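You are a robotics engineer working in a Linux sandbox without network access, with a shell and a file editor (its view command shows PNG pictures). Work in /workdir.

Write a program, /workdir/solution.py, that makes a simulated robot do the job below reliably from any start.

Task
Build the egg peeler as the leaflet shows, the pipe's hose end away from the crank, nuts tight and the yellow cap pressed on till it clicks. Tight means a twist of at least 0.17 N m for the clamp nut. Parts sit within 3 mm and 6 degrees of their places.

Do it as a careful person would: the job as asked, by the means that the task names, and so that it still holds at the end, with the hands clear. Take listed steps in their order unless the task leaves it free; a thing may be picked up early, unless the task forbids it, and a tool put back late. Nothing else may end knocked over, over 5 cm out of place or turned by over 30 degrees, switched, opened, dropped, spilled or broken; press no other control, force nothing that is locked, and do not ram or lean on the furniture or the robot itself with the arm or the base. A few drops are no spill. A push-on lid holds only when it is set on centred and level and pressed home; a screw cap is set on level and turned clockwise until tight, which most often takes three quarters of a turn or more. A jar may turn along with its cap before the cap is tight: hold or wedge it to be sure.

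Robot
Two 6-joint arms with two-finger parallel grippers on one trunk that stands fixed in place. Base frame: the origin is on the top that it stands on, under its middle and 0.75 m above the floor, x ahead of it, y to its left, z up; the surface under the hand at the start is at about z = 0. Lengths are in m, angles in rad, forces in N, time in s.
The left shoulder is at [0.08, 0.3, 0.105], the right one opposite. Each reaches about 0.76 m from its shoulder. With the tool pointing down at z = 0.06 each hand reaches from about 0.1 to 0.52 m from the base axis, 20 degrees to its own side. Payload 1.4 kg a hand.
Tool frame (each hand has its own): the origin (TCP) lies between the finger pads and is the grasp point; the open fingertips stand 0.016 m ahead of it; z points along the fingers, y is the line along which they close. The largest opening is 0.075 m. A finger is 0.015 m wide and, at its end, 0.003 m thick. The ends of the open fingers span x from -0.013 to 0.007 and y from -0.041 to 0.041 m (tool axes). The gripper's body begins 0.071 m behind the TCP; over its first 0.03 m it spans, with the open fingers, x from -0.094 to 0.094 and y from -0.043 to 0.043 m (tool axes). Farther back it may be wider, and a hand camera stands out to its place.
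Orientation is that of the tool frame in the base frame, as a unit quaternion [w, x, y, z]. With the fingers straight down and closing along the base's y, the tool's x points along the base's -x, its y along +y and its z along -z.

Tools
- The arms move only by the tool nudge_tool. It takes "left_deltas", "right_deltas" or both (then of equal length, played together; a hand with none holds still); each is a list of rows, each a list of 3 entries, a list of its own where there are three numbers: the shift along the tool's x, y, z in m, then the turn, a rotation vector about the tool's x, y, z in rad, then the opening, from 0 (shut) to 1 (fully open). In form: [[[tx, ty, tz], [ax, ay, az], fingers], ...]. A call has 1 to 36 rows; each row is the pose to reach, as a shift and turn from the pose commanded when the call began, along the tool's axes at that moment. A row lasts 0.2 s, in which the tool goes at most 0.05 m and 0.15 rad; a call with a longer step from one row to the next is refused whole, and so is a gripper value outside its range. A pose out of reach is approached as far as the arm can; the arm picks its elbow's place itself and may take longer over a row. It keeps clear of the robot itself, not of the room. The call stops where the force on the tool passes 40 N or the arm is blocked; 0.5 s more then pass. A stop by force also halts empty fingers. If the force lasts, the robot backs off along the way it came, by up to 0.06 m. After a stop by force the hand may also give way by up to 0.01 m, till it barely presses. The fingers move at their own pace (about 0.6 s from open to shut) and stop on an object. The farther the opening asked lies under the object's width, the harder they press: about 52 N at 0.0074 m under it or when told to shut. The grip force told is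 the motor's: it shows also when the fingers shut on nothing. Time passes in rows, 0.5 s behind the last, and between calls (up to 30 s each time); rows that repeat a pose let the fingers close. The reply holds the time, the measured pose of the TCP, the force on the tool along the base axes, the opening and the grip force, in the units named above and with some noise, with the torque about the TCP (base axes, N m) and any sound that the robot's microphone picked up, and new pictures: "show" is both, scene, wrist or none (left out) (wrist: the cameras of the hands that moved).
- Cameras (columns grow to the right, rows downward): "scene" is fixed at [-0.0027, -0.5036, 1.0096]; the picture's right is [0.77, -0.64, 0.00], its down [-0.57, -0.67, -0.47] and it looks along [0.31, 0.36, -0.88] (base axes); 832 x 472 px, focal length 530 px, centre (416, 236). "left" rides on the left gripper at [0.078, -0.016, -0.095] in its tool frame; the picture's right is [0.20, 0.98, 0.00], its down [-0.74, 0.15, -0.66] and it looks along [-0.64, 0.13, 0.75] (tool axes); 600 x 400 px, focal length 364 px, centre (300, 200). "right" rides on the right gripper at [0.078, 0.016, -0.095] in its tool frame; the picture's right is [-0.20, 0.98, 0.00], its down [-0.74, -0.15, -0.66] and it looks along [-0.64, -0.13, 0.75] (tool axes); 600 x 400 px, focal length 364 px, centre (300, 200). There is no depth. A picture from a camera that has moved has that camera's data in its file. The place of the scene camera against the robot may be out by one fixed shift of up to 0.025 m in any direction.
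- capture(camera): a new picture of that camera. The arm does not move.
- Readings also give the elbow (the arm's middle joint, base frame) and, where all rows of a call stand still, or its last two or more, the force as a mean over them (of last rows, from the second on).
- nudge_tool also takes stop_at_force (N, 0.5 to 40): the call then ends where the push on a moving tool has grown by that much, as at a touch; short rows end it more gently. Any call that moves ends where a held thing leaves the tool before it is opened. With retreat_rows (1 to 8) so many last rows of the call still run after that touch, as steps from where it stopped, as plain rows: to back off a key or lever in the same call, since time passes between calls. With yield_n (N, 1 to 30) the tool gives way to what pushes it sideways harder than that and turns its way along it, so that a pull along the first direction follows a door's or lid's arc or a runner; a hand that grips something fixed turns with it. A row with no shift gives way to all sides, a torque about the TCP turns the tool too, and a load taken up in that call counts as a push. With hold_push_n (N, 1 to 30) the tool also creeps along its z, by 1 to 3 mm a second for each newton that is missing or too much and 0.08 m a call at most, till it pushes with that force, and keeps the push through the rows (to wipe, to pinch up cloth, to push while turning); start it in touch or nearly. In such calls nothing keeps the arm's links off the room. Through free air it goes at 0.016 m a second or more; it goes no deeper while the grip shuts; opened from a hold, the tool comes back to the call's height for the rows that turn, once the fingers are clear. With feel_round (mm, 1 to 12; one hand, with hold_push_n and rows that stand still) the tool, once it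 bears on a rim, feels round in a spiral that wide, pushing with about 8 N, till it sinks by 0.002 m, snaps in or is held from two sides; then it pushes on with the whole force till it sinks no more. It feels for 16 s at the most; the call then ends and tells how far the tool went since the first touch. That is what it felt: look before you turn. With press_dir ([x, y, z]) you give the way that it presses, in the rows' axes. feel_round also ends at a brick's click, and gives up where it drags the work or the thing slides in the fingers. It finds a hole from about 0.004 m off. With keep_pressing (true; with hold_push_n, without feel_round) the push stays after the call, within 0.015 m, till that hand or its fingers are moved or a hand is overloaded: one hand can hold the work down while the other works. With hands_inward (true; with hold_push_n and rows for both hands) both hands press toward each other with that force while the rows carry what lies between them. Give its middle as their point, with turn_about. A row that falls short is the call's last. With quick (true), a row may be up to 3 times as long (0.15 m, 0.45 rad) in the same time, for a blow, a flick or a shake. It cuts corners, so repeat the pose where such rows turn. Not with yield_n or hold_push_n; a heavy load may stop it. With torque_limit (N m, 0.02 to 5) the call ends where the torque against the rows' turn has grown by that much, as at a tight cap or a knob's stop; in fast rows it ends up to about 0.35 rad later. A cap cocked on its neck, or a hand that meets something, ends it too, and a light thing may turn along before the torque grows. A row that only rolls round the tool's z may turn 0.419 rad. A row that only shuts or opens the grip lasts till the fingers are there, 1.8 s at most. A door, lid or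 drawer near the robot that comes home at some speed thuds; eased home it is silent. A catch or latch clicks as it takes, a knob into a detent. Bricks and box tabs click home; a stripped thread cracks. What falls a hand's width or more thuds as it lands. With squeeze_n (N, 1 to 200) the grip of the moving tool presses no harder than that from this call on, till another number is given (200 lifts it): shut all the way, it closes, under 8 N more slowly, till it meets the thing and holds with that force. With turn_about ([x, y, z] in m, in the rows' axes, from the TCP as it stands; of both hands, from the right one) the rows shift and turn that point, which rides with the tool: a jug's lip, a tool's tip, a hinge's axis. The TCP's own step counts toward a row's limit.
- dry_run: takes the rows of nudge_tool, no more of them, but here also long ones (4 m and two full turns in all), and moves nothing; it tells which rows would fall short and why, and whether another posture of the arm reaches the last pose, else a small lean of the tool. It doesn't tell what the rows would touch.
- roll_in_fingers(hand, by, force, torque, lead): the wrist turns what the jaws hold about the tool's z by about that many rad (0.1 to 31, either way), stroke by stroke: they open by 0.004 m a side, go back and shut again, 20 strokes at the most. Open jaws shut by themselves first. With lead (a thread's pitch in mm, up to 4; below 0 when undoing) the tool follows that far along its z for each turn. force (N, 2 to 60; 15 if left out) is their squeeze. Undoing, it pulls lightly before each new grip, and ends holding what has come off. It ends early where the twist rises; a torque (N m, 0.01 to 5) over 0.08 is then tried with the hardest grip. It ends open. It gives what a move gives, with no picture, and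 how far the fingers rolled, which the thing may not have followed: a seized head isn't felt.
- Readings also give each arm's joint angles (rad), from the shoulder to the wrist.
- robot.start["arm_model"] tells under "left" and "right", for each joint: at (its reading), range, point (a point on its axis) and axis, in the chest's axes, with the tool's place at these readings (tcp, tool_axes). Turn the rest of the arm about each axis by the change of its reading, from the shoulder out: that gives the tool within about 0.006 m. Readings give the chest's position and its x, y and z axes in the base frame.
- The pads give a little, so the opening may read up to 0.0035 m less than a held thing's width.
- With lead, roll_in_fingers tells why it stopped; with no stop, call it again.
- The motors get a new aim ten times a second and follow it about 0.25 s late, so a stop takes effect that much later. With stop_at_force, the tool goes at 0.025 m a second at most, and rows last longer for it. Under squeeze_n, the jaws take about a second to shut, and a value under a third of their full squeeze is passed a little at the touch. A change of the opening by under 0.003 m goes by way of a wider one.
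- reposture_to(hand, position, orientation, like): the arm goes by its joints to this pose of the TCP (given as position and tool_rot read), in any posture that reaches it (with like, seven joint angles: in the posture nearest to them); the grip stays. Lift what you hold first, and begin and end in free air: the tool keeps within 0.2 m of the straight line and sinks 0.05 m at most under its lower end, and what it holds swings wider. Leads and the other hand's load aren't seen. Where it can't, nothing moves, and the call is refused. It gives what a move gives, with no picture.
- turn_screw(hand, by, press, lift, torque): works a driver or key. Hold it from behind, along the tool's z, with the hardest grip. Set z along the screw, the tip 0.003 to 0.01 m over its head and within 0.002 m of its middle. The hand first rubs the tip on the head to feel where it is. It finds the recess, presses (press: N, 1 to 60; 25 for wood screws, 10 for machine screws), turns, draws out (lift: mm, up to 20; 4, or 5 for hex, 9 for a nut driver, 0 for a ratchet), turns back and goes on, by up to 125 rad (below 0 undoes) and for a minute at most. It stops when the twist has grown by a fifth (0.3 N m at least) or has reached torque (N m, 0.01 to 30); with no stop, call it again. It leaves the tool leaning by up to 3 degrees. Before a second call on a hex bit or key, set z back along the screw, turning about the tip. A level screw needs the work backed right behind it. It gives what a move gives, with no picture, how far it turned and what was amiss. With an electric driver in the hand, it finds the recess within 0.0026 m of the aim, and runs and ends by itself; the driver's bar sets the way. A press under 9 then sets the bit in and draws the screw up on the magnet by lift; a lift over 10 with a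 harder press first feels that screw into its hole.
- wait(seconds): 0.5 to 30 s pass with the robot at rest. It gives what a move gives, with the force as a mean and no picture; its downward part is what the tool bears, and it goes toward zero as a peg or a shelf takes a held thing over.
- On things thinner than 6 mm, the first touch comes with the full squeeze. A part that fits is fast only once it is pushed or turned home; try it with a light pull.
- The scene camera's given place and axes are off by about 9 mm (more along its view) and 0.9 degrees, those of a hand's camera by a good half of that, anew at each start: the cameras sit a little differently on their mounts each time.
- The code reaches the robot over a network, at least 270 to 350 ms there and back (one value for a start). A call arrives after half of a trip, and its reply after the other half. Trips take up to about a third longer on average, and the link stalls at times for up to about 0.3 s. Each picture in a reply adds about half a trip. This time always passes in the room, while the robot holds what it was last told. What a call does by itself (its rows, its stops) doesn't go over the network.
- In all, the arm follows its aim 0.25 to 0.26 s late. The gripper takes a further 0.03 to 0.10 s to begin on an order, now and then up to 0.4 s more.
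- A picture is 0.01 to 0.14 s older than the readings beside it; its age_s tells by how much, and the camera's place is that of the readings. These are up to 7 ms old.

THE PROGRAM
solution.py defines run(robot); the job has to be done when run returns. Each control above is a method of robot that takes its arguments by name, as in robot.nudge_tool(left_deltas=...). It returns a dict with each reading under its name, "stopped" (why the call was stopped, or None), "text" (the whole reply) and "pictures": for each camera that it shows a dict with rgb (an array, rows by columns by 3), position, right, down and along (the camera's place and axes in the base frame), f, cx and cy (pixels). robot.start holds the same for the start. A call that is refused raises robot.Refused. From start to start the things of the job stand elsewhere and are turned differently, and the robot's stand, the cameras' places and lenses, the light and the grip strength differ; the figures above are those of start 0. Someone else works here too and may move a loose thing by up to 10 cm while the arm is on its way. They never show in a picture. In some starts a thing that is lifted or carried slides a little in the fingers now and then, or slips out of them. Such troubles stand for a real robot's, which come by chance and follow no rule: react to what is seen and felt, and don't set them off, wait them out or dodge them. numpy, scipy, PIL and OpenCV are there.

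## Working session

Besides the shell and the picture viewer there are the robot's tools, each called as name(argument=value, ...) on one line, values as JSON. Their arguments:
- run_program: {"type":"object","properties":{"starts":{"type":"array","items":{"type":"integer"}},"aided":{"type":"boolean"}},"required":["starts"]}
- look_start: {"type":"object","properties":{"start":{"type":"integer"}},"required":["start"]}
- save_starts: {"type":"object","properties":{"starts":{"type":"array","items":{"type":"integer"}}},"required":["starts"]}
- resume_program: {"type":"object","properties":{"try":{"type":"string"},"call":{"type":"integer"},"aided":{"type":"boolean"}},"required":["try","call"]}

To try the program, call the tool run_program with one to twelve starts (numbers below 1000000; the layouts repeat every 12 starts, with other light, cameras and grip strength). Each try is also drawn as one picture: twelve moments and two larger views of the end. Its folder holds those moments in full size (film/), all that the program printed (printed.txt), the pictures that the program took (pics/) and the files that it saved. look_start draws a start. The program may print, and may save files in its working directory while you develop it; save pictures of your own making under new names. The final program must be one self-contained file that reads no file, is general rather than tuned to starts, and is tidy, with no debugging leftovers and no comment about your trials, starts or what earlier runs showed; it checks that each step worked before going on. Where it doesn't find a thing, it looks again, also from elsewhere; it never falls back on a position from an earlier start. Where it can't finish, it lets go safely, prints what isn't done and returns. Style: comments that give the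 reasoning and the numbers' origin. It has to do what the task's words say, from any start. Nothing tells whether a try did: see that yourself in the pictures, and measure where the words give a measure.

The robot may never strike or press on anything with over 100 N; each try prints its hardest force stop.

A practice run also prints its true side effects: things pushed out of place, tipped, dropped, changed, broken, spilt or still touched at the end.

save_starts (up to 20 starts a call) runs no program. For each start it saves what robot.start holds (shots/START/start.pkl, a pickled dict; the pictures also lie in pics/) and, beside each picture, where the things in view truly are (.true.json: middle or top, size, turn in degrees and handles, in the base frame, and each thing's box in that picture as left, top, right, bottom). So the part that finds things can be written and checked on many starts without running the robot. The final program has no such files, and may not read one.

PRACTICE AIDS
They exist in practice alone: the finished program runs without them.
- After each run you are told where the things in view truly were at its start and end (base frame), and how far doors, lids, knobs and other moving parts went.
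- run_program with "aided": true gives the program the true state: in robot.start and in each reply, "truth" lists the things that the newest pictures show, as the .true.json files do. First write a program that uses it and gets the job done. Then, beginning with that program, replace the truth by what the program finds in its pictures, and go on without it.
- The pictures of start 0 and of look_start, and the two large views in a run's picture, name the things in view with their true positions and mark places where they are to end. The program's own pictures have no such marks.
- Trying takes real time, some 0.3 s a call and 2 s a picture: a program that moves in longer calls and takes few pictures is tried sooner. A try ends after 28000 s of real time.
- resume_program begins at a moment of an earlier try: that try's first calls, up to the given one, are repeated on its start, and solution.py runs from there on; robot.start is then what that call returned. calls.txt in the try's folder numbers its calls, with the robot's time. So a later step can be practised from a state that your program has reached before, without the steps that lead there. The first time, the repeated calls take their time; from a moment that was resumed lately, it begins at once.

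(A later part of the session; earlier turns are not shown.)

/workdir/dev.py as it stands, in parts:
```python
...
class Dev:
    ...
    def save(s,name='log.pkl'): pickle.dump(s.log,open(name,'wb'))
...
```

```bash
cd /workdir; cat > last.py <<'E'
import sys,glob,os,re
from PIL import Image,ImageDraw
# contact sheet of the last hand pictures of each try
out=sys.argv[1]; n=int(sys.argv[2]); dirs=sys.argv[3:]
W,H=600,400
sheet=Image.new('RGB',(W*n,H*len(dirs)))
for r,d in enumerate(dirs):
    ps=sorted(glob.glob(d+'/pics/*.png'),key=lambda p:int(os.path.basename(p).split('_')[0]))[-n:]
    for c,p in enumerate(ps):
        im=Image.open(p).convert('RGB').resize((W,H)); ImageDraw.Draw(im).text((4,4),d[5:]+' '+os.path.basename(p),fill='yellow'); sheet.paste(im,(c*W,r*H))
sheet.save(out)
E
python last.py /tmp/l.png 3 runs/036_start100 runs/036_start101 runs/036_start106 runs/036_start107
```

```text
(no output)
```

View /tmp/l.png

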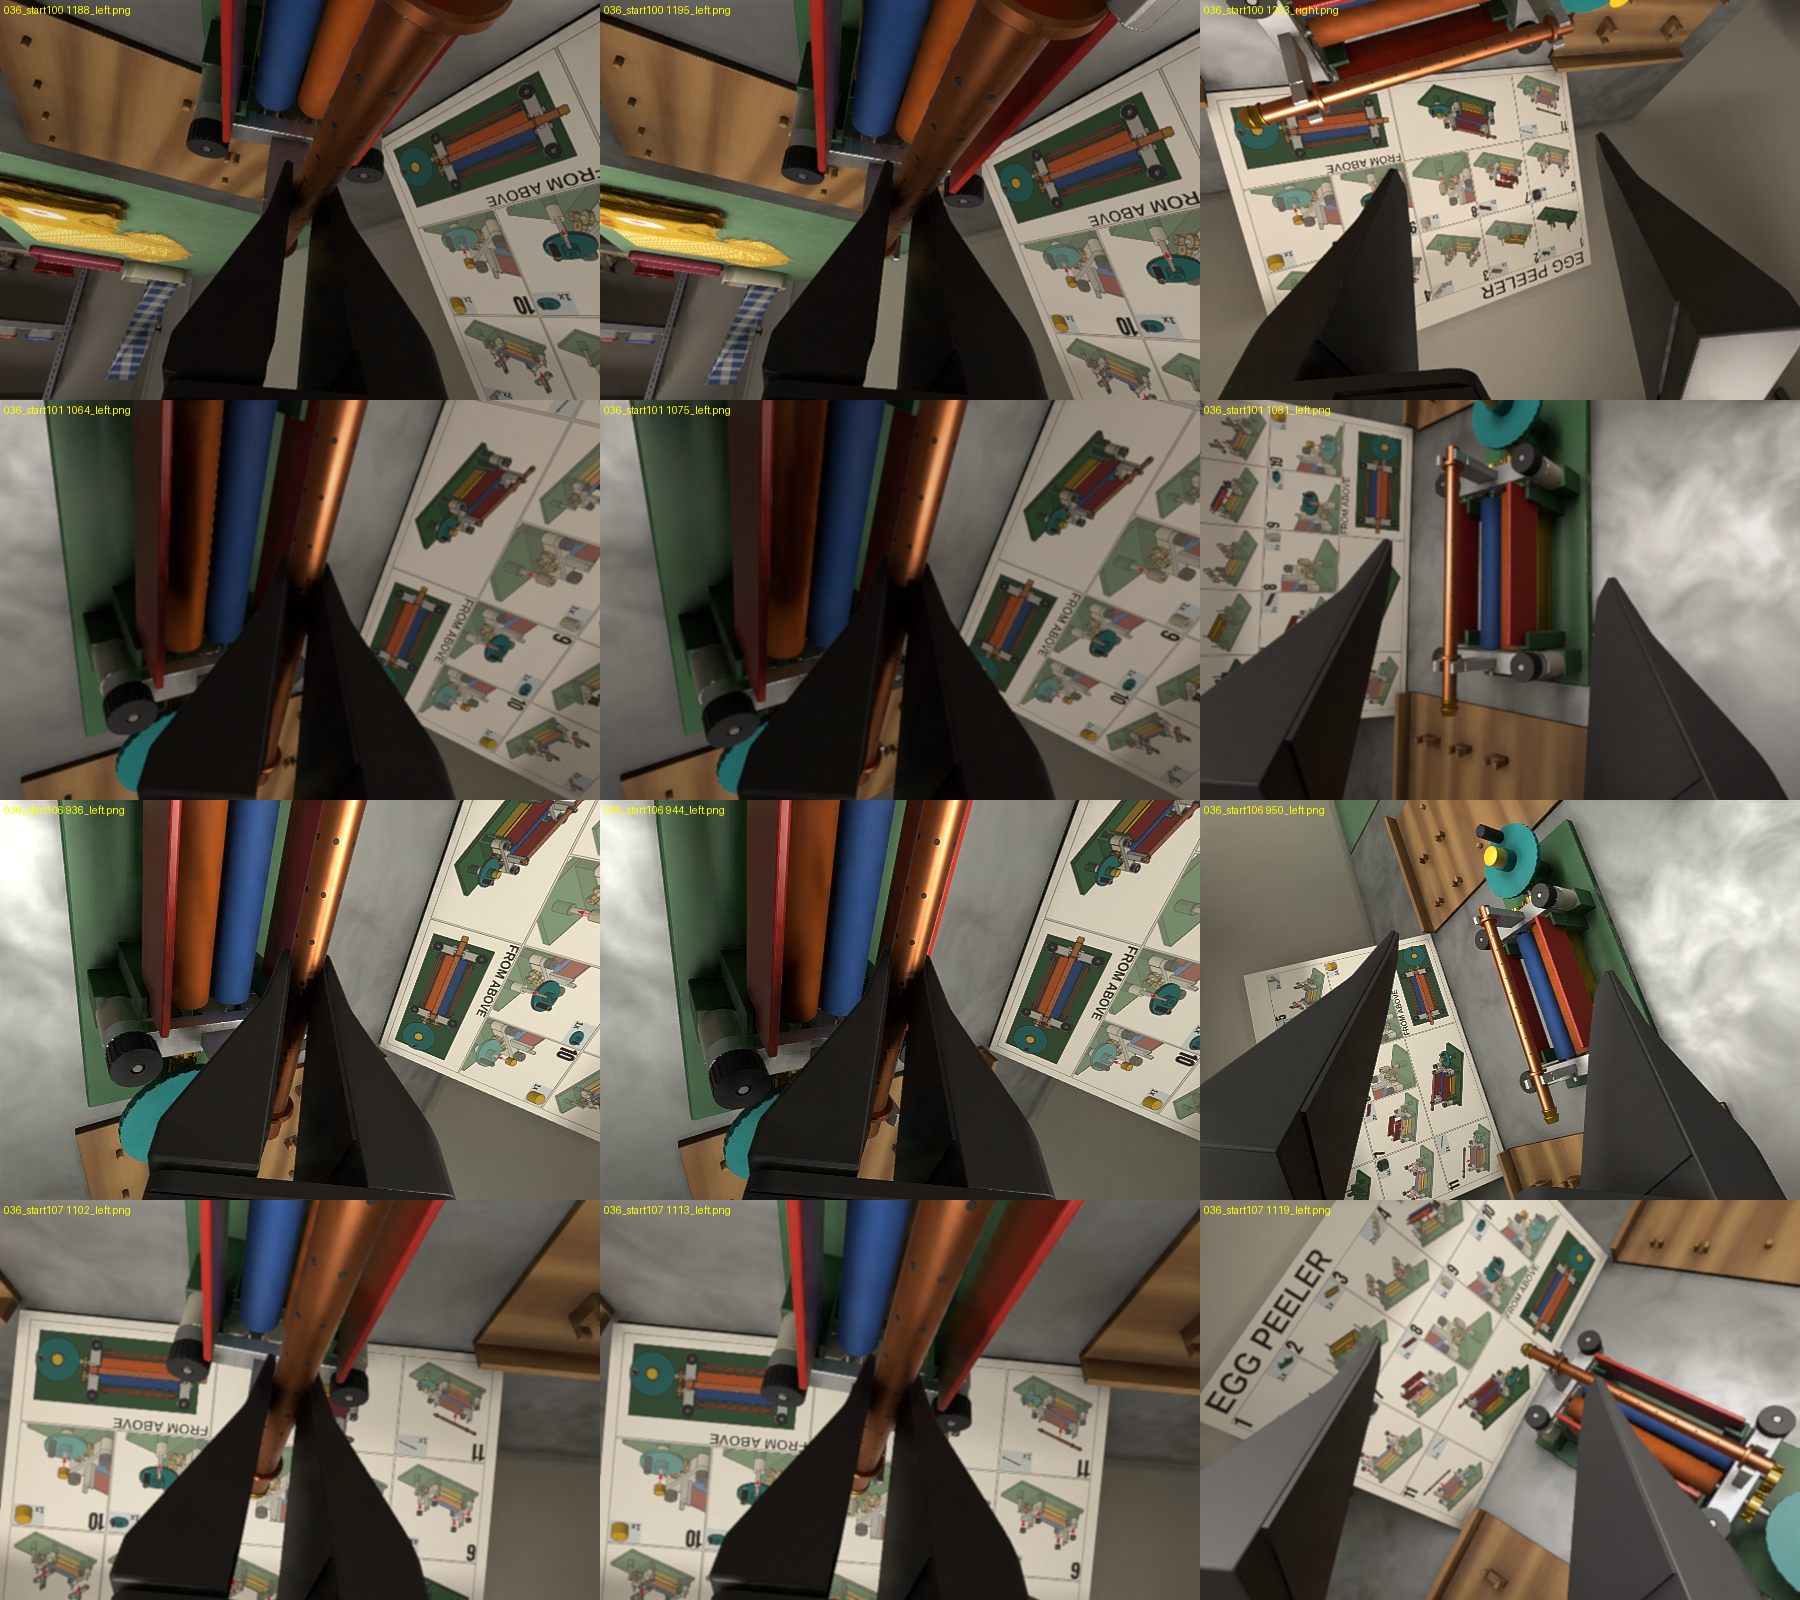

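```bash
cd /workdir; wc -l src/*.py; cat src/l_job.py
```

```text
   266 src/a_geom.py
   170 src/b_models.py
   362 src/c_vision.py
    71 src/d_kin.py
   168 src/e_arm.py
   282 src/f_scene.py
   188 src/g_reach.py
   213 src/h_motion.py
   299 src/i_survey.py
   368 src/j_hands.py
   291 src/k_fit.py
   121 src/l_job.py
  2799 total


# ---------------------------------------------------------------- the job

MISHAPS = Trouble, ValueError, IndexError  # the last two come of sums with a pose that is out of reach


class Job(Fitter):

    def __init__(self, robot):
        super().__init__(robot)
        self.placed = {}  # the part that is on each step's seat
        self.done = set()

    def choose(self, steps):
        """Of the parts and seats that are left of one stage, the pair to begin with."""
        kind = steps[0].kind
        if not self.scene.loose(kind):
            self.seek(kind, [])
        things = self.scene.loose(kind)
        if not things:
            raise Trouble(f"no {kind.name} is to be seen")
        if len(things) == len(steps) == 1:
            return things[0], steps[0]
        costs = np.minimum([[self.plan(thing, step, False).cost for step in steps] for thing in things], 15)
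        i, j = min(zip(*linear_sum_assignment(costs)), key=lambda pair: costs[pair])
        return things[i], steps[j]

    def advance(self, steps):
        """Do one of these steps, or bring a part nearer to its seat."""
        step = next((step for step in steps if step in self.placed), None)
        if step is None:
            thing, step = self.choose(steps)
            carry = self.pick(thing, step)
            if carry.stop is not None:
                return self.set_down(carry.arm, carry.stop)
            self.heard = ""
            self.insert(carry.arm, step)
            if step.kind is CAP:
                self.press_home(carry.arm, step)
            self.let_go(carry.arm)
            if step.kind is not CAP:  # its click has told that it is home
                self.check_seat(carry.arm, thing, step)
            self.placed[step], self.regrasps = thing, 0
        thing = self.placed[step]
        if step.kind is NUT:
            self.tighten(thing, step)
        thing.seat, thing.pose = step.seat, self.seat_pose(step, 0)
        self.done.add(step)

    def free_hands(self):
        """Take each hand off whatever it is at. A load that has slipped out is returned, with the
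        way that it was carried."""
        lost = []
        for arm in self.arms:
            if arm.load and not arm.grips:
                lost.append((arm.load, np.linspace(arm.load.place, (arm.tool @ arm.hold)[:3, 3], 8)))
                arm.load = None
            if not arm.load and arm.opening == 0:
                self.let_go(arm)
            elif clearance(self.relief(), arm.tool[None], arm.gap, 4, arm.load_points()) < 0.012:
                self.relax(arm)
                self.lift_clear(arm)
        return lost

    def recover(self, trouble):
        """Get back to empty hands and a true picture of the table."""
        lost = self.free_hands()
        thing = getattr(trouble, "thing", None)
        if thing is self.scene.frame:
            self.seek_frame()
        elif thing is not None and thing in self.scene.things:
            lost.append((thing, [thing.place]))
            if isinstance(trouble, Missing):
                self.scene.mirages.append(thing)
        for thing, _ in lost:
            self.scene.things.remove(thing)
        for arm in self.arms:
            if arm.load:
                self.fit_load(self.look(arm))
                self.set_down(arm, None if self.scene.under(arm.load.place) is self.scene.frame else arm.load.pose)
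        for thing, places in lost:
            self.seek(thing.kind, places)

    def build(self, steps):
        """Do one stage of the leaflet, taking up again whatever goes wrong."""
        trouble = None
        for _ in range(8 + 4 * len(steps)):
            try:
                if trouble:
                    self.recover(trouble)
                    trouble = None
                self.advance([step for step in steps if step not in self.done])
            except MISHAPS as new:
                note("TROUBLE", new)
                trouble = new
            if self.done.issuperset(steps):
                return
        raise trouble or Trouble(f"the {steps[0].kind.name} can't be brought to its seat")

    def stand_clear(self):
        self.free_hands()
        for arm in self.arms:
            if arm.load:
                self.put_back(arm)
        self.park(self.arms)


def run(robot):
    job = Job(robot)
    try:
        job.survey()
        for steps in STAGES:
            job.build(steps)
    except MISHAPS as trouble:
        left = [step.kind.name for steps in STAGES for step in steps if step not in job.done]
        print(f"Gave up, as {trouble}. Not done: {', '.join(left)}.")
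    try:
        job.stand_clear()
    except MISHAPS as trouble:
        print(f"The hands are not clear: {trouble}.")
```

```bash
cd /workdir; grep -n "^def \|^class " src/k*.py src/j*.py; for s in 100 101 106 107; do ls runs/036_start$s/pics | grep png | sort -n | tail -24 | tr '\n' ' '; echo; done
```

```text
src/k_fit.py:19:class Fitter(Hands):
src/j_hands.py:5:class Step:
src/j_hands.py:37:def slanted(approach, width):
src/j_hands.py:50:def leaning(kind, T, axis, angle):
src/j_hands.py:56:def wrong_face(view, T):
src/j_hands.py:71:def with_handle(view, match, hiders):
src/j_hands.py:81:class Hands(Lookout):
1089_left.png 1091_left.png 1095_left.png 1102_left.png 1104_left.png 1105_left.png 1114_left.png 1118_left.png 1121_left.png 1124_left.png 1127_left.png 1131_left.png 1142_left.png 1144_left.png 1151_left.png 1159_left.png 1162_left.png 1165_left.png 1169_left.png 1179_left.png 1182_left.png 1188_left.png 1195_left.png 1203_right.png 
981_right.png 983_right.png 985_right.png 991_right.png 994_right.png 1002_right.png 1006_right.png 1009_right.png 1011_right.png 1013_right.png 1017_right.png 1023_right.png 1025_right.png 1027_right.png 1029_right.png 1037_right.png 1046_left.png 1048_left.png 1051_left.png 1055_left.png 1062_left.png 1064_left.png 1075_left.png 1081_left.png 
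842_right.png 844_right.png 846_right.png 850_right.png 858_right.png 860_right.png 862_right.png 870_right.png 874_right.png 877_right.png 879_right.png 883_right.png 888_right.png 897_right.png 899_right.png 905_right.png 914_left.png 916_left.png 918_left.png 923_left.png 933_left.png 936_left.png 944_left.png 950_left.png 
1006_right.png 1016_left.png 1018_left.png 1020_left.png 1024_left.png 1030_left.png 1032_left.png 1040_left.png 1045_left.png 1049_right.png 1051_right.png 1054_left.png 1059_left.png 1068_left.png 1070_left.png 1076_left.png 1084_left.png 1086_left.png 1088_left.png 1092_left.png 1099_left.png 1102_left.png 1113_left.png 1119_left.png 
```

```bash
cd /workdir; cat src/k_fit.py
```

```text
# ---------------------------------------------------------------- fitting parts to the frame

# How a guard goes into its slots, which are 5.6 mm wide and end 69.5 mm from the middle. Leaning by
# 12 degrees, its lowest edge may land anywhere in a slot or on the near lip, and can go 8 mm deep.
# Each move gives the two ends of that edge (mm from the middle between the slots' tops: toward the
# first end, the way it leans, up), a force (N), and the end that pushes with it.
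GUARD_LEAN = 12 * DEG
SLOTTING = [([(65.5, -1.2, 3), (-71.5, -1.2, 13)], (0, 0, 0), 0),
            ([(65.5, -1.2, -2), (-71.5, -1.2, 9)], (0, 0, -1.3), 0),
            ([(69.5, 2.3, -3), (-67.5, -1.2, 9)], (1.8, 2, -2), 0),
            ([(69.3, 1.3, -7.5), (-67.5, -1.2, 5)], (0.8, 0, -1.2), 0),
            ([(69.3, 1.3, -7.5), (-67.5, -1.2, -2)], (0.8, 0, -1), 1),
            ([(69.3, 1.3, -7.5), (-67.5, 2.3, -3)], (0.8, 2, -1.3), 1),
            ([(69.0, 1.3, -7.5), (-68.0, 1.3, -7.5)], (0.3, 0, -1.2), 1)]


class Fitter(Hands):

    def seat_pose(self, step, height):
        return self.scene.frame.pose @ shift(z=height) @ step.seat

    def seating(self, arm, step):
        """The best tool pose for putting the load, as it is held now, on its seat."""
        tools = (GRASPS[step.kind].symmetries @ inv(arm.hold))[None]
        cost = self.seating_costs(arm, step, tools, np.array([arm.width]), self.relief(arm), True)[0]
        tools = self.seat_pose(step, 0) @ tools[0]
        if not np.isfinite(cost.min()):
            arm.setbacks += [T for T in tools[::1 + len(tools) // 12] if T[2, 2] < -0.3]
            raise Trouble(f"the {step.kind.name} can't be fitted as it is held")
        return tools[np.argmin(cost + 0.5 * np.linalg.norm(tools[:, :3, :3] - arm.tool[:3, :3], axis=(1, 2)))]

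    def onto(self, arm, step, height):
        """The tool pose that has the load so much over its seat, turned no more than it must be."""
        return step.kind.nearest(self.seat_pose(step, height), arm.tool @ arm.hold) @ inv(arm.hold)

    def off_seat(self, step, T, height):
        """How far a part at T is from being so much over its seat: a shift and a turn."""
        return gap_between(T, step.kind.nearest(self.seat_pose(step, height), T))

    def clear_view(self, view):
        """That view if it shows enough of the frame past the load, else one from a little aside."""
        arm, whole, relief = view.arm, self.scene.assembly(), self.relief(view.arm)

        def worth(q):
            imagined = copy.copy(view)
            imagined.joints = q
            imagined.refresh()
            return min(imagined.edges_of(whole, self.scene.frame.pose, arm.held(imagined), 300)[1], 0.4)

        if worth(view.joints) > 0.22:
            return view
        options = [(0.0, view.joints)]
        for far, angle in itertools.product((0.05, 0.09, 0.14), np.arange(0, 360, 45) * DEG):
            q = self.over(arm, shift(far * np.cos(angle), far * np.sin(angle)) @ view.tool, 0.015)
            if arm.ease(q) > 0.03 and crowding(arm.hand, q) < -0.01 \
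                    and clearance(relief, arm.true_tool(q[None]), arm.gap, 6, arm.load_points()) > 0.012:
                options.append((worth(q) - 1.5 * far, q))
        self.go(arm, max(options, key=lambda option: option[0])[1])
        return self.look(arm)

    def bring(self, arm, step):
        """Carry the load to just over its seat; tell how well the frame's place is known there."""
        self.go(arm, self.over(arm, shift(z=step.entry) @ self.seating(arm, step), 0.042))
        view = self.look(arm)
        self.fit_load(view)
        known = self.place_frame(self.clear_view(view))
        self.go(arm, arm.joints_for(shift(z=step.entry + 5 * MM) @ self.seating(arm, step)))
        return known

    def line_up(self, arm, known, goal):
        """Hold the load where goal() says, by the latest pictures, within the parts' millimetre of play."""
        for _ in range(3):
            view = self.look(arm)
            self.fit_load(view)
            before, known = self.scene.frame.pose, self.fit_frame(view, known)
            self.settle(arm, goal(), 1.2 * MM)
            note("  off", gap_between(arm.tool, goal()) * U)
            if FRAME.apart(self.scene.frame.pose, before) < 1.2 * MM:
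                break

    def height(self, arm, step):
        return self.off_seat(step, arm.tool @ arm.hold, 0)[2]

    def along_guide(self, arm, step, height):
        """Like `onto`, but straight under a load that has entered: its guide knows best."""
        return shift(*self.off_seat(step, arm.tool @ arm.hold, 0)[:2]) @ self.onto(arm, step, height)

    def lower(self, arm, step, aside):
        """Lower the load, most gently over the first 12 mm, where it may catch. It is pushed with
        4 N where it sticks, and onto a seat that is to bear it."""
        first = max(min(self.height(arm, step), step.entry) - 12 * MM, step.release)
        entered = self.sink(arm, shift(*aside) @ self.onto(arm, step, first), 5 * MM)
        for _ in range(3):
            down = entered and self.sink(arm, self.along_guide(arm, step, step.release), 12 * MM)
            height = self.height(arm, step)
            if not down or step.release < step.rest + 5 * MM:
                self.push(arm, self.along_guide(arm, step, max(height - MM, step.release)), -4 * EZ)
            entered = self.height(arm, step) < height - 4 * MM
            if down or not entered:
                break
        note(" down", self.off_seat(step, arm.tool @ arm.hold, step.release) * U, arm.force, self.stopped[:60])

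    def is_down(self, arm, step):
        self.fit_load(self.look(arm))
        off = self.off_seat(step, arm.tool @ arm.hold, step.release)
        return np.linalg.norm(off[:2]) < 5 * MM and off[2] < 4 * MM and np.linalg.norm(off[3:]) < 4 * DEG

    def drop_in(self, arm, step, known, attempt):
        """Lower the load straight onto its seat. Where it catches, lift it off and try 2 mm aside:
        the arm is too soft to drag it there."""
        self.line_up(arm, known, lambda: self.onto(arm, step, step.entry + 3 * MM))
        aside = np.zeros(3)
        for angle in (0, 180, 90, 270, None):
            self.lower(arm, step, aside)
            if self.is_down(arm, step):
                return True
            off = self.off_seat(step, arm.tool @ arm.hold, 0)
            if angle is None or np.linalg.norm(off[3:]) > 6 * DEG or np.linalg.norm(off[:2]) > 7 * MM:
                return False
            angle += 45 * attempt + 90 * (step.kind is PAN)  # the pan has least play across the frame
            aside = self.scene.frame.pose[:3, :3] @ rot(EZ * angle * DEG) @ EX * 2 * MM
            self.relax(arm)
            self.glide(arm, shift(*aside) @ self.onto(arm, step, off[2] + 6 * MM), keep=0)
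            self.settle(arm, shift(*aside) @ self.onto(arm, step, off[2] + 6 * MM), 0.9 * MM)

    def aslant(self, arm, step, signs, ends):
        """The tool pose that has the guard leaning, with the ends of its lowest edge at places as
        in SLOTTING, and those places. `signs` tell which end goes first and which way it leans."""
        first, second = np.array(ends) * [*signs, 1] * MM + (82 * MM - step.seat[2, 3]) * EZ
        R = swing(EX, unit(first - second) * signs[0]) @ rot(-EX * signs[1] * GUARD_LEAN)
        T = self.seat_pose(step, 0) @ pose(R, first) @ shift(*GUARD.shape.corners.min(0) * [*signs, -1])
        return GUARD.nearest(T, arm.tool @ arm.hold) @ inv(arm.hold), apply(self.seat_pose(step, 0), [first, second])

    def slot_in(self, arm, step, known, attempt):
        """A guard has under a millimetre of play and no chamfers, and its slots are out of sight. So
        it goes in aslant, one end after the other, and is pushed against their walls to find them."""
        bias = np.array([0, (0, -1.5, 1.5)[attempt], 0])
        choices = list(itertools.product(BOTH, BOTH))
        tools = np.array([[self.aslant(arm, step, signs, SLOTTING[0][0])[0] for signs in choices]])
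        cost = grasp_costs(arm, np.eye(4), tools, np.array([arm.width]), self.relief(arm), 0, True)[0]
        # The end nearer to the fingers goes first, and in turn the other if that fails.
        first = np.sign(apply(inv(self.seat_pose(step, 0)), arm.tool[:3, 3])[0]) * (-1) ** attempt
        signs = choices[np.argmin(np.minimum(cost, 50) + [3 * (end != first) for end, _ in choices])]
        note("  slot", signs, cost, first)
        self.glide(arm, shift(z=3 * MM) @ self.aslant(arm, step, signs, SLOTTING[0][0])[0])
        self.line_up(arm, known, lambda: self.aslant(arm, step, signs, SLOTTING[0][0] + bias)[0])
        for ends, force, end in SLOTTING[1:]:
            T, places = self.aslant(arm, step, signs, ends + bias)
            self.push(arm, T, self.scene.frame.pose[:3, :3] @ (np.array(force) * [*signs, 1]), places[end])
            reached = apply(arm.tool @ inv(T), places)
            note("   ends", (apply(inv(self.seat_pose(step, 0)), reached) / MM * [*signs, 1]).ravel(), arm.force)
            if np.linalg.norm((reached - places)[:, :2], axis=1).max() > 7.5 * MM:  # it has slid over a wall
                return False
        self.glide(arm, self.along_guide(arm, step, self.height(arm, step)), keep=0)
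        self.lower(arm, step, np.zeros(3))
        return self.is_down(arm, step)

    def insert(self, arm, step):
        for attempt in range(3):
            if (self.slot_in if step.kind is GUARD else self.drop_in)(arm, step, self.bring(arm, step), attempt):
                return
            self.relax(arm)
            self.rise(arm, step.entry + 0.015 - self.height(arm, step))
        arm.setbacks.append(self.onto(arm, step, 0))
        raise Trouble(f"the {step.kind.name} does not go onto its seat")

    def see_on_seat(self, view, thing, step, expected):
        """Find a part that has been let go at its seat, or has stuck on the way down to it."""
        hiders = self.scene.hiders(view, self.seat_pose(step, 0), thing.kind.radius, [thing] + self.scene.of(TRAY))
        best = None
        for height in [expected, *np.arange(0, step.entry + 5 * MM, 5 * MM)]:
            match = rate(view, thing.kind, self.seat_pose(step, height), hiders, (5, 3, 1.5, 0.8), leeway(1, 3, 2, 2))
            if best is None or match.score > best.score + 0.08:
                best = match
            if best.score > 0.6:
                break
        if thing.kind is WHEEL:
            best = with_handle(view, best, hiders)
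        if thing.kind.long:
            shifted = [rate(view, thing.kind, best.pose @ shift(x * MM), hiders, (4, 2.5, 1.5, 0.8), leeway(2, 2, 1, 1))
                       for x in (0, -6, 6, -12, 12, -18, 18)]
            best = max(shifted, key=lambda match: match.score + 0.015 * (match is shifted[0]))
            note("   along", np.array([m.score for m in shifted]) * 100, np.array([self.off_seat(step, m.pose, 0)[:3] @ self.scene.frame.pose[:3, 0] for m in shifted]) / MM)
        note(" seated", thing.kind.name, best.score, best.share, self.off_seat(step, best.pose, expected) * U)
        return best

    def check_seat(self, arm, thing, step):
        """Count a part as fitted if it is seen within the task's 3 mm and safely within its 6 degrees.
        Lengthwise, its neighbours keep a long part within those 3 mm or else 10 mm off. Heights are
        what one picture tells worst, and no part but a nut that is upside down can lie too low."""
        thing.pose, views = self.seat_pose(step, step.rest), []
        for _ in range(3):
            views.append(self.view_of(thing, arm, views) if views or thing.kind.long else self.look(arm))
            self.place_frame(views[-1])
            match = self.see_on_seat(views[-1], thing, step, step.rest)
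            off = self.off_seat(step, match.pose, step.rest)
            if thing.kind is NUT and match.score > 0.5 and off[2] < -3 * MM:  # it has slid past the thread
                match = match._replace(pose=match.pose @ turn(EX, np.pi))
                continue
            apart = off[:3] @ self.scene.frame.pose[:3, :3] * [0.6 if thing.kind.long else 1, 1, 0.7 * (off[2] > 0)]
            if match.score > 0.33 and np.linalg.norm(apart) < 3 * MM and np.linalg.norm(off[3:]) < 5 * DEG:
                thing.seat, thing.pose = shift(z=step.rest) @ step.seat, self.seat_pose(step, step.rest)
                return
            if len(views) > 1 and match.score > 0.5:
                break
        if match.score < 0.33:
            raise Missing(thing)
        thing.pose = match.pose
        raise Trouble(f"the {thing.kind.name} is not down on its seat")

    def plan_strokes(self, nut, step):
        """The arm, and the tool poses over the nut's seat, of the longest easy clockwise stroke.
        The hand stays 2.5 mm high, so that the pads cover the nut all along its 6 mm of thread."""
        leans = turns(1, np.pi + np.arange(-50, 51, 5) * DEG) @ shift(PAD_MIDDLE, 0, -11 * MM)
        tools = shift(z=2.5 * MM) @ turns(2, -np.arange(0, 2 * np.pi, STROKE_STEP)) @ leans[:, None]
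        best = (0,)
        for arm in self.arms:
            cost = np.tile(grasp_costs(arm, self.seat_pose(step, 0), tools, np.full(len(tools), NUT_OPENING),
                                       self.relief(arm, [nut]), 0.004), 2)
            for n in range(4, 20):
                worst = sliding_window_view(cost, n, axis=1).max(-1)
                k, first = np.unravel_index(worst.argmin(), worst.shape)
                worth = (n - 1) / (2.5 + worst[k, first])
                if worth > best[0]:
                    best = worth, arm, tools[k, np.arange(first, first + n) % tools.shape[1]]
        if len(best) == 1:
            raise Trouble("no hand can turn the nut")
        return best[1:]

    def stroke(self, arm, tools):
        """Turn the nut through these poses or till it resists, open and go back; tell how far
        it went, and whether its twist stopped it."""
        self.settle(arm, tools[0], 1.8 * MM)
        start, path = arm.tool, arm.joints_for(tools)
        path += joint_angles(arm.hand, arm.aim) - arm.joints
        rows = np.linspace(0, len(path) - 1, int(strides(tools).sum() / 0.93) + 2)
        ahead = [np.interp(rows, np.arange(len(path)), angles) for angles in path.T]
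        arm.opening = 0.0
        self.play({arm: np.array([arm.aim, *tool_pose(arm.hand, np.transpose(ahead))[1:]])}, torque_limit=NUT_TWIST)
        turned, stopped = -gap_between(arm.tool, start)[5], self.stopped
        note("   stroke", turned / DEG, gap_between(arm.tool, start)[:3] / MM, arm.gap / MM, stopped[:70])
        if not arm.grips or (stopped and "torque" not in stopped):
            raise Trouble("the fingers came off the nut")
        arm.opening = NUT_OPENING / FULL_GAP
        back = path[max(int(turned / STROKE_STEP - 0.5), 0)::-1]
        self.play({arm: np.array([arm.aim, *paced(arm.hand, np.r_[[joint_angles(arm.hand, arm.aim)], back], 2.4)])},
                  quick=True)
        return turned, bool(stopped)

    def tighten(self, nut, step):
        arm, tools = self.plan_strokes(nut, step)
        note("TURN", arm.hand, len(tools) * 7.5 - 7.5, (self.seat_pose(step, 0) @ tools[0])[:3, 2] * 10, tools[0][:3, 3] / MM)
        arm.opening = NUT_OPENING / FULL_GAP
        self.go(arm, self.over(arm, self.seat_pose(step, 0) @ tools[len(tools) // 2], 0.03))
        self.place_frame(self.look(arm))
        tools = self.seat_pose(step, 0) @ tools
        self.go(arm, self.over(arm, tools[0], 0.022))
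        self.descend(arm, self.way_down(arm, tools[0], 0.025))
        total, held_fast = 0.0, 0
        while held_fast < 2:  # the second stroke in a row that the twist stops has to stop at once
            if total > 11 * 2 * np.pi:  # a nut's 6 mm of thread take six and a half turns
                raise Trouble("the nut turns without getting tight")
            turned, resisted = self.stroke(arm, tools)
            total += turned + 5 * DEG
            held_fast = resisted * (held_fast + 1 if turned < 15 * DEG else 1)
        self.lift_clear(arm)
        nut.seat = step.seat
        view = self.look(arm)
        self.place_frame(view)
        match = self.see_on_seat(view, nut, step, 0)
        note("TIGHT", total / 2 / np.pi)
        if match.score < 0.33 or self.off_seat(step, match.pose, 0)[2] > 2.5 * MM:
            raise Trouble("the nut resists before it is down")

    def press_home(self, arm, step):
        """Press the cap on while the fingers keep it level, 3 N harder each time; its catch takes about 11 N."""
        T = self.along_guide(arm, step, self.height(arm, step) - MM)
        for force in range(7, 29, 3):
            self.push(arm, T, -force * EZ)
            note("  press", force, arm.force, self.off_seat(step, arm.tool @ arm.hold, 0) * U, self.heard, self.stopped[:60])
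            if "snap" in self.heard or "click" in self.heard:
                return
        arm.setbacks.append(T)
        raise Trouble("the cap has not clicked")


STROKE_STEP = 7.5 * DEG
NUT_OPENING = 0.029  # 3 mm to spare on each side of a nut
NUT_TWIST = 0.32  # the task's 0.17 N m, and up to 0.1 N m that the wrist's friction adds to the reading
```

```bash
cd /workdir; cat src/j_hands.py
```

```text
# ---------------------------------------------------------------- the leaflet

class Step:
    """A kind of part goes on a seat (mm, in the frame). It first meets what guides it `entry` mm
    higher, is lowered as far as `release`, and lies at `rest` when the fingers have left it."""

    def __init__(self, kind, place, entry, release=0, rest=0):
        self.kind, self.seat = kind, shift(*np.array(place) * MM)
        self.entry, self.release, self.rest = entry * MM, release * MM, rest * MM


MIDDLE = sum(PIERS) / 2
STAGES = [[Step(PAN, (MIDDLE, 0, 30), 66)],
          [Step(BLOCK, (x, 0, 63), 50) for x in PIERS],
          [Step(DRIVE, (MIDDLE, -ROLLER_Y, 62.5), 18)],
          [Step(IDLER, (MIDDLE, ROLLER_Y, 62.5), 18, 11)],  # no finger fits between the rollers
          [Step(CLAMP, (x, 0, 96), 24) for x in PIERS],
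          [Step(NUT, (x, y * STUD_Y, 93), 14, 6, 6) for x in PIERS for y in BOTH],  # it rests on the thread
          [Step(GUARD, (MIDDLE, y * GUARD_Y, 81.3), 22) for y in BOTH],
          [Step(SPACER, (*SPINDLE_XY, 61), 58)],
          [Step(WHEEL, (*SPINDLE_XY, 84), 32)],
          [Step(CAP, (*SPINDLE_XY, 104), 10, 2.5)],  # it meets its catch there
          [Step(PIPE, (MIDDLE, 0, 132), 14)]]


# ---------------------------------------------------------------- taking parts and putting them down

# The fingers come square to a part with what its pinch has to spare; at a cost, with half of it.
# Where they can't get square to it they come at a slant, and tip it into line as they close.
Approach = namedtuple("Approach", "slant spare cost")
APPROACHES = [Approach(slant * DEG, spare, cost) for slant, spare, cost
              in ((0, 1, 0), (0, 0.5, 2), (-14, 1.5, 2.5), (14, 1.5, 2.5), (-22, 1.5, 4), (22, 1.5, 4))]


def slanted(approach, width):
    """The tool's pose as it comes, against its pose on a part of that width, which tips on its lower edge."""
    edge = np.multiply.outer(width, np.sign(approach.slant) * EY / 2) + 8 * MM * EZ
    T = turns(0, np.full(np.shape(width), approach.slant))
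    T[..., :3, 3] = edge - edge @ rot(EX * approach.slant).T
    return T


# One carry of a part: `grasp` is the tool's pose in the part's frame, and `stop` the place on
# the table where it is to be put down for another grasp, or None if it goes to its seat.
Carry = namedtuple("Carry", "cost arm grasp approach width spare stop")


def leaning(kind, T, axis, angle):
    """The pose in which a part that rests at T leans about a level axis on its lower edge."""
    tipped = nudged(T, np.r_[0, 0, 0, angle * unit(axis)])
    return shift(z=apply(T, kind.shape.corners)[:, 2].min() - apply(tipped, kind.shape.corners)[:, 2].min()) @ tipped


def wrong_face(view, T):
    """Whether a nut that is taken to lie at T clearly shows the other face than it then should. Its
    hole is countersunk on the underside, from a radius of 3.1 mm to 4.3. There, that face has
    an edge at least half as strong as the hole's, and the upper face at most a fifth."""
    facing = T[:3, 2] @ unit(view.eye - T[:3, 3])
    centres = np.array([(x, y, 7 * np.sign(facing)) for x, y in itertools.product(np.linspace(-1, 1, 9), repeat=2)])
    circles = np.arange(2.7, 4.8, 0.2)[:, None, None] * turns(2, np.arange(0, 360, 10) * DEG)[:, :3, 0]
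    uv = np.float32(view.pixels(apply(T, np.vstack(centres[:, None, None] + circles) * MM)))
    grey = cv2.remap(np.log(view.image.mean(2) + 8), uv[..., 0], uv[..., 1], cv2.INTER_CUBIC)
    grey = grey.reshape(len(centres), len(circles), -1)
    edges = np.median(np.abs(grey[:, 2:] - grey[:, :-2]), axis=2).max(0)
    note("  face", facing, edges[-3:].max() / (edges[:3].max() + 1e-9), edges.max())
    return abs(facing) > 0.6 and edges.max() > 0.15 and (edges[-3:].max() > 0.36 * edges[:3].max()) == (facing > 0)


def with_handle(view, match, hiders):
    """A match of the wheel, turned till its handle fits too. Too few edges tell that for a plain
    fit to follow, and the wheel turns by up to 8 degrees as the pads close on its hub."""
    prior = leeway(0.5, 0.5, 0.3, 3)
    turned = [fit(view, WHEEL.shape, match.pose @ turn(EZ, angle * DEG), prior, (2.5, 1.5, 0.8), hiders)
              for angle in (0, -4, 4, -8, 8, -12, 12)]
    note("   handle", np.array([m.score for m in turned]) * 100, np.array([gap_between(m.pose, match.pose)[5] for m in turned]) / DEG)
    return match._replace(pose=max(turned, key=lambda other: other.score + 0.02 * (other is turned[0])).pose)


class Hands(Lookout):

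    def __init__(self, robot):
        super().__init__(robot)
        self.regrasps = 0  # since a part was last fitted; each makes the next dearer

    def taking_costs(self, kind, T, reliefs, approach=APPROACHES[0]):
        """[arm, grasp, symmetry], for a part that lies at T."""
        grasps = GRASPS[kind]
        tools = grasps.tools @ slanted(approach, grasps.width[:, None])
        gaps = grasps.width + approach.spare * grasps.spare
        ground = self.scene.ground(T[:2, 3])
        lowest = apply(T, kind.shape.corners)[:, 2].min()
        if not ground and lowest < 6 * MM:  # it is on the table, whatever pictures say, and a slanted finger may be too
            T = shift(z=2 * MM * bool(approach.slant) - lowest) @ T
        cost = np.array([grasp_costs(arm, T, tools, gaps, relief, 0.012) for arm, relief in zip(self.arms, reliefs)])
        if ground == PLATES[FRAME]:  # the closing fingers must not get hold of what it lies on
            cost = np.maximum(cost, [grasp_costs(arm, T, tools, grasps.width - 3 * MM, relief, 0.012)
                                     for arm, relief in zip(self.arms, reliefs)])
        cost[:, grasps.width * abs(np.sin(approach.slant)) > 11 * MM] = np.inf  # the upper finger would pass over it
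        return cost + approach.cost + 3 * bool(ground and approach.slant)  # on pegs and holders it can't tip

    def seating_costs(self, arm, step, tools, widths, relief, lenient=False):
        goal, rise = self.scene.frame.pose @ shift(z=step.release) @ step.seat, step.entry - step.release + 5 * MM
        return 1.5 * grasp_costs(arm, goal, tools, widths + 4 * MM, relief, rise, lenient)

    def stops(self, kind, relief, rest):
        """Poses, well spread, in which a part can rest free on the table or on a tray: most of them
        within easy reach of both arms, and some of each alone. The table is only known to reach
        as far to the sides as the arms' feet and the trays."""
        sides = [-0.35, 0.35] + [tray.place[1] + 0.15 * side for tray in self.scene.of(TRAY) for side in BOTH]
        poses = headings_of(kind, rest, 0.2 * kind.radius)
        reach = np.array([np.linalg.norm(CELLS - BASE[hand], axis=1) for hand in HANDS])
        cramped = np.maximum(0.22 - reach.min(0), 0) + np.maximum(0.19 - np.linalg.norm(CELLS, axis=1), 0)
        wishes = [np.abs(reach.max(0) - 0.37)] * max(3, 14 // len(poses))
        wishes += list(np.abs(reach - 0.3) + 0.1 * reach[::-1])
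        found = []
        for T in poses:
            X = CELLS[:, None] + apply(T, thinned(kind.shape.edges, 120)[:, :3])
            ground = relief.under(X).min(1)
            free = (relief.under(X, 14).max(1) < ground + 0.5 * MM) & (ground < 9 * MM)
            free &= (X[..., 1].min(1) > min(sides)) & (X[..., 1].max(1) < max(sides)) & (X[..., 0].min(1) > 0.02)
            for wish in wishes:
                if free.any():
                    k = np.where(free, wish + 2 * cramped, np.inf).argmin()
                    found.append(shift(*CELLS[k, :2], ground[k]) @ T)
                    free &= np.linalg.norm(CELLS - CELLS[k], axis=1) > 0.07
        return found

    def detours(self, thing):
        """Stops for a thing, and for each the number of the one in whose pose it comes to rest. The
        hand's body meets the table before it has tilted a part by 90 degrees, so a part is also let go
        leaning, by 24 degrees from upright or 18 from its side (a nut on its side tips over at 31)."""
        kind, relief = thing.kind, self.relief(None, [thing])
        stops = self.stops(kind, relief, kind.rests[0])
        leanings = []
        if thing.pose[2, 2] < 0.5:
            leanings += [(end, leaning(kind, stops[end], rot(EZ * angle * DEG) @ EX, 24 * DEG))
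                         for end in range(min(len(stops), 3)) for angle in range(0, 360, 45)]
            rest = self.scene.at_rest(kind, thing.pose)
            stops += self.stops(kind, relief, shift(*-rest[:2, 3], -self.scene.ground(rest[:2, 3])) @ rest)[::2]
        if thing.pose[2, 2] < -0.5 and abs(kind.rests[-1][2, 2]) < 0.5:  # it is turned over by way of its side
            for T, twin in zip(self.stops(kind, relief, kind.rests[-1]), itertools.cycle(kind.twins)):
                stops.append(T @ twin)
                leanings.append((len(stops) - 1, leaning(kind, T @ twin, np.cross(EZ, stops[-1][:3, 2]), 18 * DEG)))
        return stops + [T for _, T in leanings], [*range(len(stops)), *(end for end, _ in leanings)]

    def plan(self, thing, step, detours=True):
        """The first carry of the cheapest way to get a thing to its seat. Where no grasp suits
        both ends, that way leads over up to three stops on the table."""
        grasps, reliefs = GRASPS[thing.kind], [self.relief(arm, [thing]) for arm in self.arms]
        onward = np.array([self.seating_costs(arm, step, grasps.tools, grasps.width, relief).min(1)
                           for arm, relief in zip(self.arms, reliefs)])
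        take = self.taking_costs(thing.kind, thing.pose, reliefs)[None]
        if (take[0].min(2) + onward).min() > onward.min() + 3:
            take = np.array([self.taking_costs(thing.kind, thing.pose, reliefs, way) for way in APPROACHES])
        first = take.min((0, 3)) + grasps.cost
        stops, via, regrasp = [], np.zeros(onward.shape, int), 3.5 + 1.5 * self.regrasps
        if detours and (first + onward).min() > first.min() + regrasp + (grasps.cost + onward).min() + 1:
            stops, ends = self.detours(thing)
            there = np.array([self.taking_costs(thing.kind, T, reliefs).min(2) for T in stops])
            for _ in range(3 * bool(stops)):
                from_stop = regrasp + (there[ends] + grasps.cost + onward).min((1, 2))
                ways = np.concatenate([onward[None], there + from_stop[:, None, None]])
                via, onward = np.where(ways.argmin(0) > 0, ways.argmin(0), via), ways.min(0)
        a, k = np.unravel_index((first + onward).argmin(), first.shape)
        way, symmetry = np.unravel_index(take[:, a, k].argmin(), take[:, a, k].shape)
        grasp = grasps.tools[k, symmetry] @ slanted(APPROACHES[way], grasps.width[k])
        return Carry(first[a, k] + onward[a, k], self.arms[a], grasp, APPROACHES[way],
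                     grasps.width[k], grasps.spare[k], [None, *stops][via[a, k]])

    def over(self, arm, T, height):
        """The posture that has the tool so much over T. Where the wrist can't keep it upright, or
        the hand would near its own arm, that height is made by leaning the whole arm back."""
        limit = max(crowding(arm.hand, arm.joints_for(T)) + MM, -12 * MM)
        for share in (1, 0.75, 0.5, 0.25, 0):
            q = arm.joints_for(shift(z=share * height) @ T)
            if arm.ease(q) > 0.03 and not crowding(arm.hand, q) > limit:
                break
        return q - [0, (1 - share) * height / np.linalg.norm((T[:3, 3] - BASE[arm.hand])[:2]), 0, 0, 0, 0]

    def rise(self, arm, height):
        path = through(np.array([arm.joints] + [self.over(arm, arm.tool, share * height) for share in (0.5, 1)]), 4)
        return self.play({arm: paced(arm.hand, path, 0.3)})

    def headroom(self, arm, T, gaps):
        """How far the tool has to be over T for the hand, at these openings, and its load to clear all that is near."""
        lowest = clearance(self.relief(), np.array([T] * len(gaps)), np.array(gaps), 6, arm.load_points()).min()
        return np.clip(0.01 - lowest, 0.03, 0.09)

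    def way_down(self, arm, T, height, square=True):
        """Tool poses that lead from so much over T to T, lined up before the fingers get between
        things. Pads that are square to a leaning part stay in their planes for the last 45 mm."""
        y, way = T[:3, 1], []
        for level in [height - 5 * MM] + [0.02] * bool(height > 0.04):
            below = shift(*square * min(level, 0.045) * y[2] * (y[2] * EZ - y) / (1 - y[2] ** 2)) @ T
            above = arm.true_tool(self.over(arm, below, level))
            aside = abs((above[:3, 3] - below[:3, 3] - level * EZ) @ y)
            way.append(above if aside < 3 * MM else shift(z=level) @ below)  # else a finger would land on the part
        return np.array([*way, T])

    def descend(self, arm, way):
        for T in way[:-1]:
            self.settle(arm, T, 1.8 * MM)
        self.glide(arm, way[-1])
        self.settle(arm, way[-1], 1.4 * MM)

    def sink(self, arm, T, stride):
        """Go straight down toward T by strides, till the hand is there or something holds it up;
        tell which. The arm gives by about 2 mm a newton, so a stride also bounds the push."""
        height = arm.tool[2, 3] - T[2, 3]
        while height > 0:
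            height = height - stride if height > 1.3 * stride else 0
            if not self.glide(arm, shift(z=height) @ T, 0.12, keep=0) or arm.tool[2, 3] - T[2, 3] > height + 4.5 * MM:
                return False
        return True

    def inspect(self, thing, arm, reach):
        """Look at a studied part past the fingers, which takes out the arm's errors in this posture,
        and tell how well (0 to 1) it is seen to be still in its place."""
        view = self.look(arm)
        match = self.scene.refit(view, thing, reach, leeway(4, 2, 0.1, 0.3))
        T = thing.kind.lengthwise_as(match.pose, thing.pose, thing.place)
        note(" see", thing.kind.name, arm.hand, match.score, match.share, gap_between(T, thing.pose) * U, gap_between(match.pose, T)[:3] / MM)
        moved = np.linalg.norm(T[:3, 3] - thing.place)
        if match.share < 0.12:
            return 1.0
        if match.score > 0.3 and moved < 9 * MM:
            thing.pose = T
            if thing.kind is NUT and match.score > 0.5 and wrong_face(view, T):
                thing.pose = T @ turn(EX, np.pi)
                return 0.0
        return match.score * (moved < 5.5 * MM)

    def approach(self, thing, step):
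        """Study a part, hover over it, and settle on a carry that the robot can make, and on the
        height from which the hand is to come down for it."""
        self.study(thing, self.plan(thing, step, False).arm)
        arm, doubted = None, False
        for _ in range(14):
            carry = self.plan(thing, step)
            T = thing.pose @ carry.grasp
            if not np.isfinite(carry.cost):
                if thing.kind.spin is None:
                    break
                thing.pose = thing.pose @ turn(thing.kind.spin, 6.5 * DEG)  # for grasps between those tried
            elif carry.arm is not arm:
                arm = carry.arm
                arm.opening = 1.0
                self.go(arm, self.over(arm, T, 0.075))
                if self.inspect(thing, arm, 0.008) < 0.4 and not doubted:
                    self.study(thing, arm)
                    arm, doubted = None, True
            else:
                arm.opening = min((carry.width + carry.approach.spare * carry.spare) / FULL_GAP, 1)
                height = min(self.headroom(arm, T, [arm.opening * FULL_GAP]), 0.07)
                way = arm.joints_for(self.way_down(arm, T, height, not carry.approach.slant))
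                if np.isfinite(way).all() and self.can_reach(arm, way):
                    return carry, height
                arm.setbacks.append(T)
        raise Awkward(thing)

    def pick(self, thing, step):
        carry, height = self.approach(thing, step)
        arm = carry.arm
        note("PICK", thing.kind.name, arm.hand, carry.cost, thing.place / MM, carry.grasp[:3, 3] / MM, (thing.pose @ carry.grasp)[:3, 2] * 10, carry.stop is not None and carry.stop[:3, 3] / MM)
        self.grip(arm, arm.opening * FULL_GAP)  # up here, the fingers sweep nothing along as they narrow
        self.go(arm, self.over(arm, thing.pose @ carry.grasp, height))
        if self.inspect(thing, arm, 0.004) < 0.2:
            raise Trouble(f"the {thing.kind.name} has moved")
        T = thing.pose @ carry.grasp
        self.descend(arm, self.way_down(arm, T, height, not carry.approach.slant))
        if carry.approach.slant:  # the upper finger gets past a low part's edge only with the other one on the ground
            self.sink(arm, shift(z=-4 * MM) @ T, 4 * MM)
        self.grip(arm, 0)
        note(" gap", arm.gap / MM, carry.width / MM, "off", gap_between(arm.tool, T) * U)
        if not (arm.grips and -2 * MM < carry.width - arm.gap < 4 * MM):  # the pads give by up to 3.5 mm
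            arm.setbacks.append(T)
            self.let_go(arm)
            raise Trouble(f"the fingers missed the {thing.kind.name}")
        arm.load, arm.width, arm.spare, arm.taken_at, thing.held = thing, arm.gap, carry.spare, arm.tool, True
        slip = gap_between(inv(arm.tool) @ T, np.eye(4)) * [1, 0, 1, 0, 1, 0]  # the pads take out the rest
        arm.hold = nudged(np.eye(4), slip) @ slanted(carry.approach, carry.width) @ inv(carry.grasp)
        self.lift_clear(arm)
        return carry

    def lift_clear(self, arm):
        """Go straight up till the hand and its load are off all pegs, studs and slots."""
        self.rise(arm, self.headroom(arm, arm.tool, [arm.gap] if arm.load else np.linspace(arm.gap, FULL_GAP, 5)))

    def let_go(self, arm):
        """Open, by no more than there is room for, and go up."""
        self.relax(arm)
        wide = arm.gap + max(1.3 * arm.spare, 6 * MM)
        roomy = clearance(self.relief(), arm.tool[None], wide, 1)[0] > 0
        if arm.load:
            arm.load.pose, arm.load.held, arm.load = arm.tool @ arm.hold, False, None
        self.grip(arm, wide if roomy else arm.gap + 6 * MM)
        self.lift_clear(arm)

    def fit_load(self, view):
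        """Find the held part in the picture. The pads centre it and set it square to them, but
        it may have slid down between them, and pivoted about the line on which they close."""
        arm = view.arm
        if not arm.grips:
            raise Trouble(f"the {arm.load.kind.name} has slipped out")
        kind, y = arm.load.kind, view.tool[:3, 1]
        level = unit(np.cross(y, EZ))
        axes = block_diag(view.tool[:3, :3], np.c_[level, y, np.cross(level, y)])
        pivot = 4 if kind.radius > 0.03 else 1.5  # a small part has no lever to be turned by
        yaw = 1.5 if kind.radius > 0.055 else 0.05  # only in a large one do pictures tell more than the pads
        prior = axes @ np.diag(1 / np.r_[np.array([3, 0.4, 2]) * MM, np.array([0.03, pivot, yaw]) * DEG] ** 2) @ axes.T
        hiders = self.scene.hiders(view, view.tool @ arm.hold, kind.radius, self.scene.of(TRAY))
        down = -view.tool[2, :3] * [1, 0, 1]
        best = best_worth = None
        for drop, angle in itertools.product(np.arange(0, 31, 5) * MM, np.array([0, -9, 9, -19, 19, -30, 30]) * DEG):
            T = view.tool @ turn(EY, angle) @ shift(*drop * down) @ arm.hold
            match = fit(view, kind.shape, T, prior, (9, 6, 4, 2.5, 1.5, 0.8), hiders)
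            worth = match.score * ramp(match.share, 0.05, 0.2) - 0.07 * bool(drop) - 0.12 * bool(angle)
            if best is None:
                best, best_worth = match, match.score
            elif worth > best_worth:
                best, best_worth = match, worth
            if best_worth > 0.5:
                break
        if kind is WHEEL:
            best = with_handle(view, best, hiders)
        hold = kind.nearest(inv(view.tool) @ best.pose, arm.hold)
        kept = kind.lengthwise_as(hold, arm.hold, 7 * MM * EZ)
        note("  load", best.score, best.share, gap_between(kept, arm.hold) * U, gap_between(hold, kept)[:3] / MM)
        if best.score > 0.3:  # one end seen at a slant tells less than the study did, unless the part has slid
            sagged = np.linalg.norm(apply(inv(kept), np.zeros(3)) - apply(inv(arm.hold), np.zeros(3)))
            arm.hold = hold if sagged > 4.5 * MM or kind.apart(hold, kept) > 14 * MM else kept

    def set_down(self, arm, stop):
        """Stand the load on the table: at that stop, or else where it suits the way it is held."""
        thing, relief = arm.load, self.relief(arm)
        self.regrasps += 1
        for height in (0.05, 0.014):
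            T = None if stop is None else self.cheapest(arm, [stop], relief)
            if T is None or arm.reluctance(T[None]) > 4:
                T = self.cheapest(arm, self.detours(thing)[0], relief)
            if T is None:
                return self.put_back(arm)
            stop = T @ arm.hold
            self.go(arm, self.over(arm, T, height))
            self.fit_load(self.look(arm))
        T = thing.kind.nearest(stop, arm.tool @ arm.hold) @ inv(arm.hold)
        self.settle(arm, shift(z=8 * MM) @ T, 2.5 * MM)
        self.sink(arm, shift(z=-2.5 * MM) @ T, 6 * MM)
        note("SET", thing.kind.name, stop[:3, 3] / MM, gap_between(arm.tool, T) * U, self.stopped[:60])
        self.let_go(arm)
        thing.pose = self.scene.at_rest(thing.kind, stop)

    def put_back(self, arm):
        """Lower a load that sits askew in the fingers where it came from, till it touches."""
        note("PUT BACK")
        self.go(arm, self.over(arm, arm.taken_at, 0.06))
        self.sink(arm, arm.taken_at, 7 * MM)
        self.let_go(arm)

    def cheapest(self, arm, places, relief):
        """The best tool pose that has the load at one of the places, if there is any."""
        tools = (GRASPS[arm.load.kind].symmetries @ inv(arm.hold))[None]
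        options = [(cost, T @ tool) for T in places for cost, tool in
                   zip(grasp_costs(arm, T, tools, np.array([arm.width + 6 * MM]), relief, 0.015, True)[0], tools[0])]
        cost, T = min(options, key=lambda option: option[0], default=(np.inf, None))
        return T if np.isfinite(cost) else None
```

```bash
cd /workdir; cat > pick_sheet.py <<'E'
import sys,os
from PIL import Image,ImageDraw
out=sys.argv[1]; n=int(sys.argv[2]); ps=sys.argv[3:]
W,H=600,400
sheet=Image.new('RGB',(W*n,H*((len(ps)+n-1)//n)))
for i,p in enumerate(ps):
    im=Image.open(p).convert('RGB').resize((W,H)); ImageDraw.Draw(im).text((4,4),p[5:],fill='yellow'); sheet.paste(im,(i%n*W,i//n*H))
sheet.save(out)
E
R=runs/036_start; python pick_sheet.py /tmp/l.png 3 ${R}100/pics/1142_left.png ${R}100/pics/1144_left.png ${R}100/pics/1151_left.png ${R}101/pics/1029_right.png ${R}101/pics/1037_right.png ${R}101/pics/1055_left.png ${R}107/pics/1068_left.png ${R}107/pics/1070_left.png ${R}107/pics/1076_left.png
```

```text
(no output)
```

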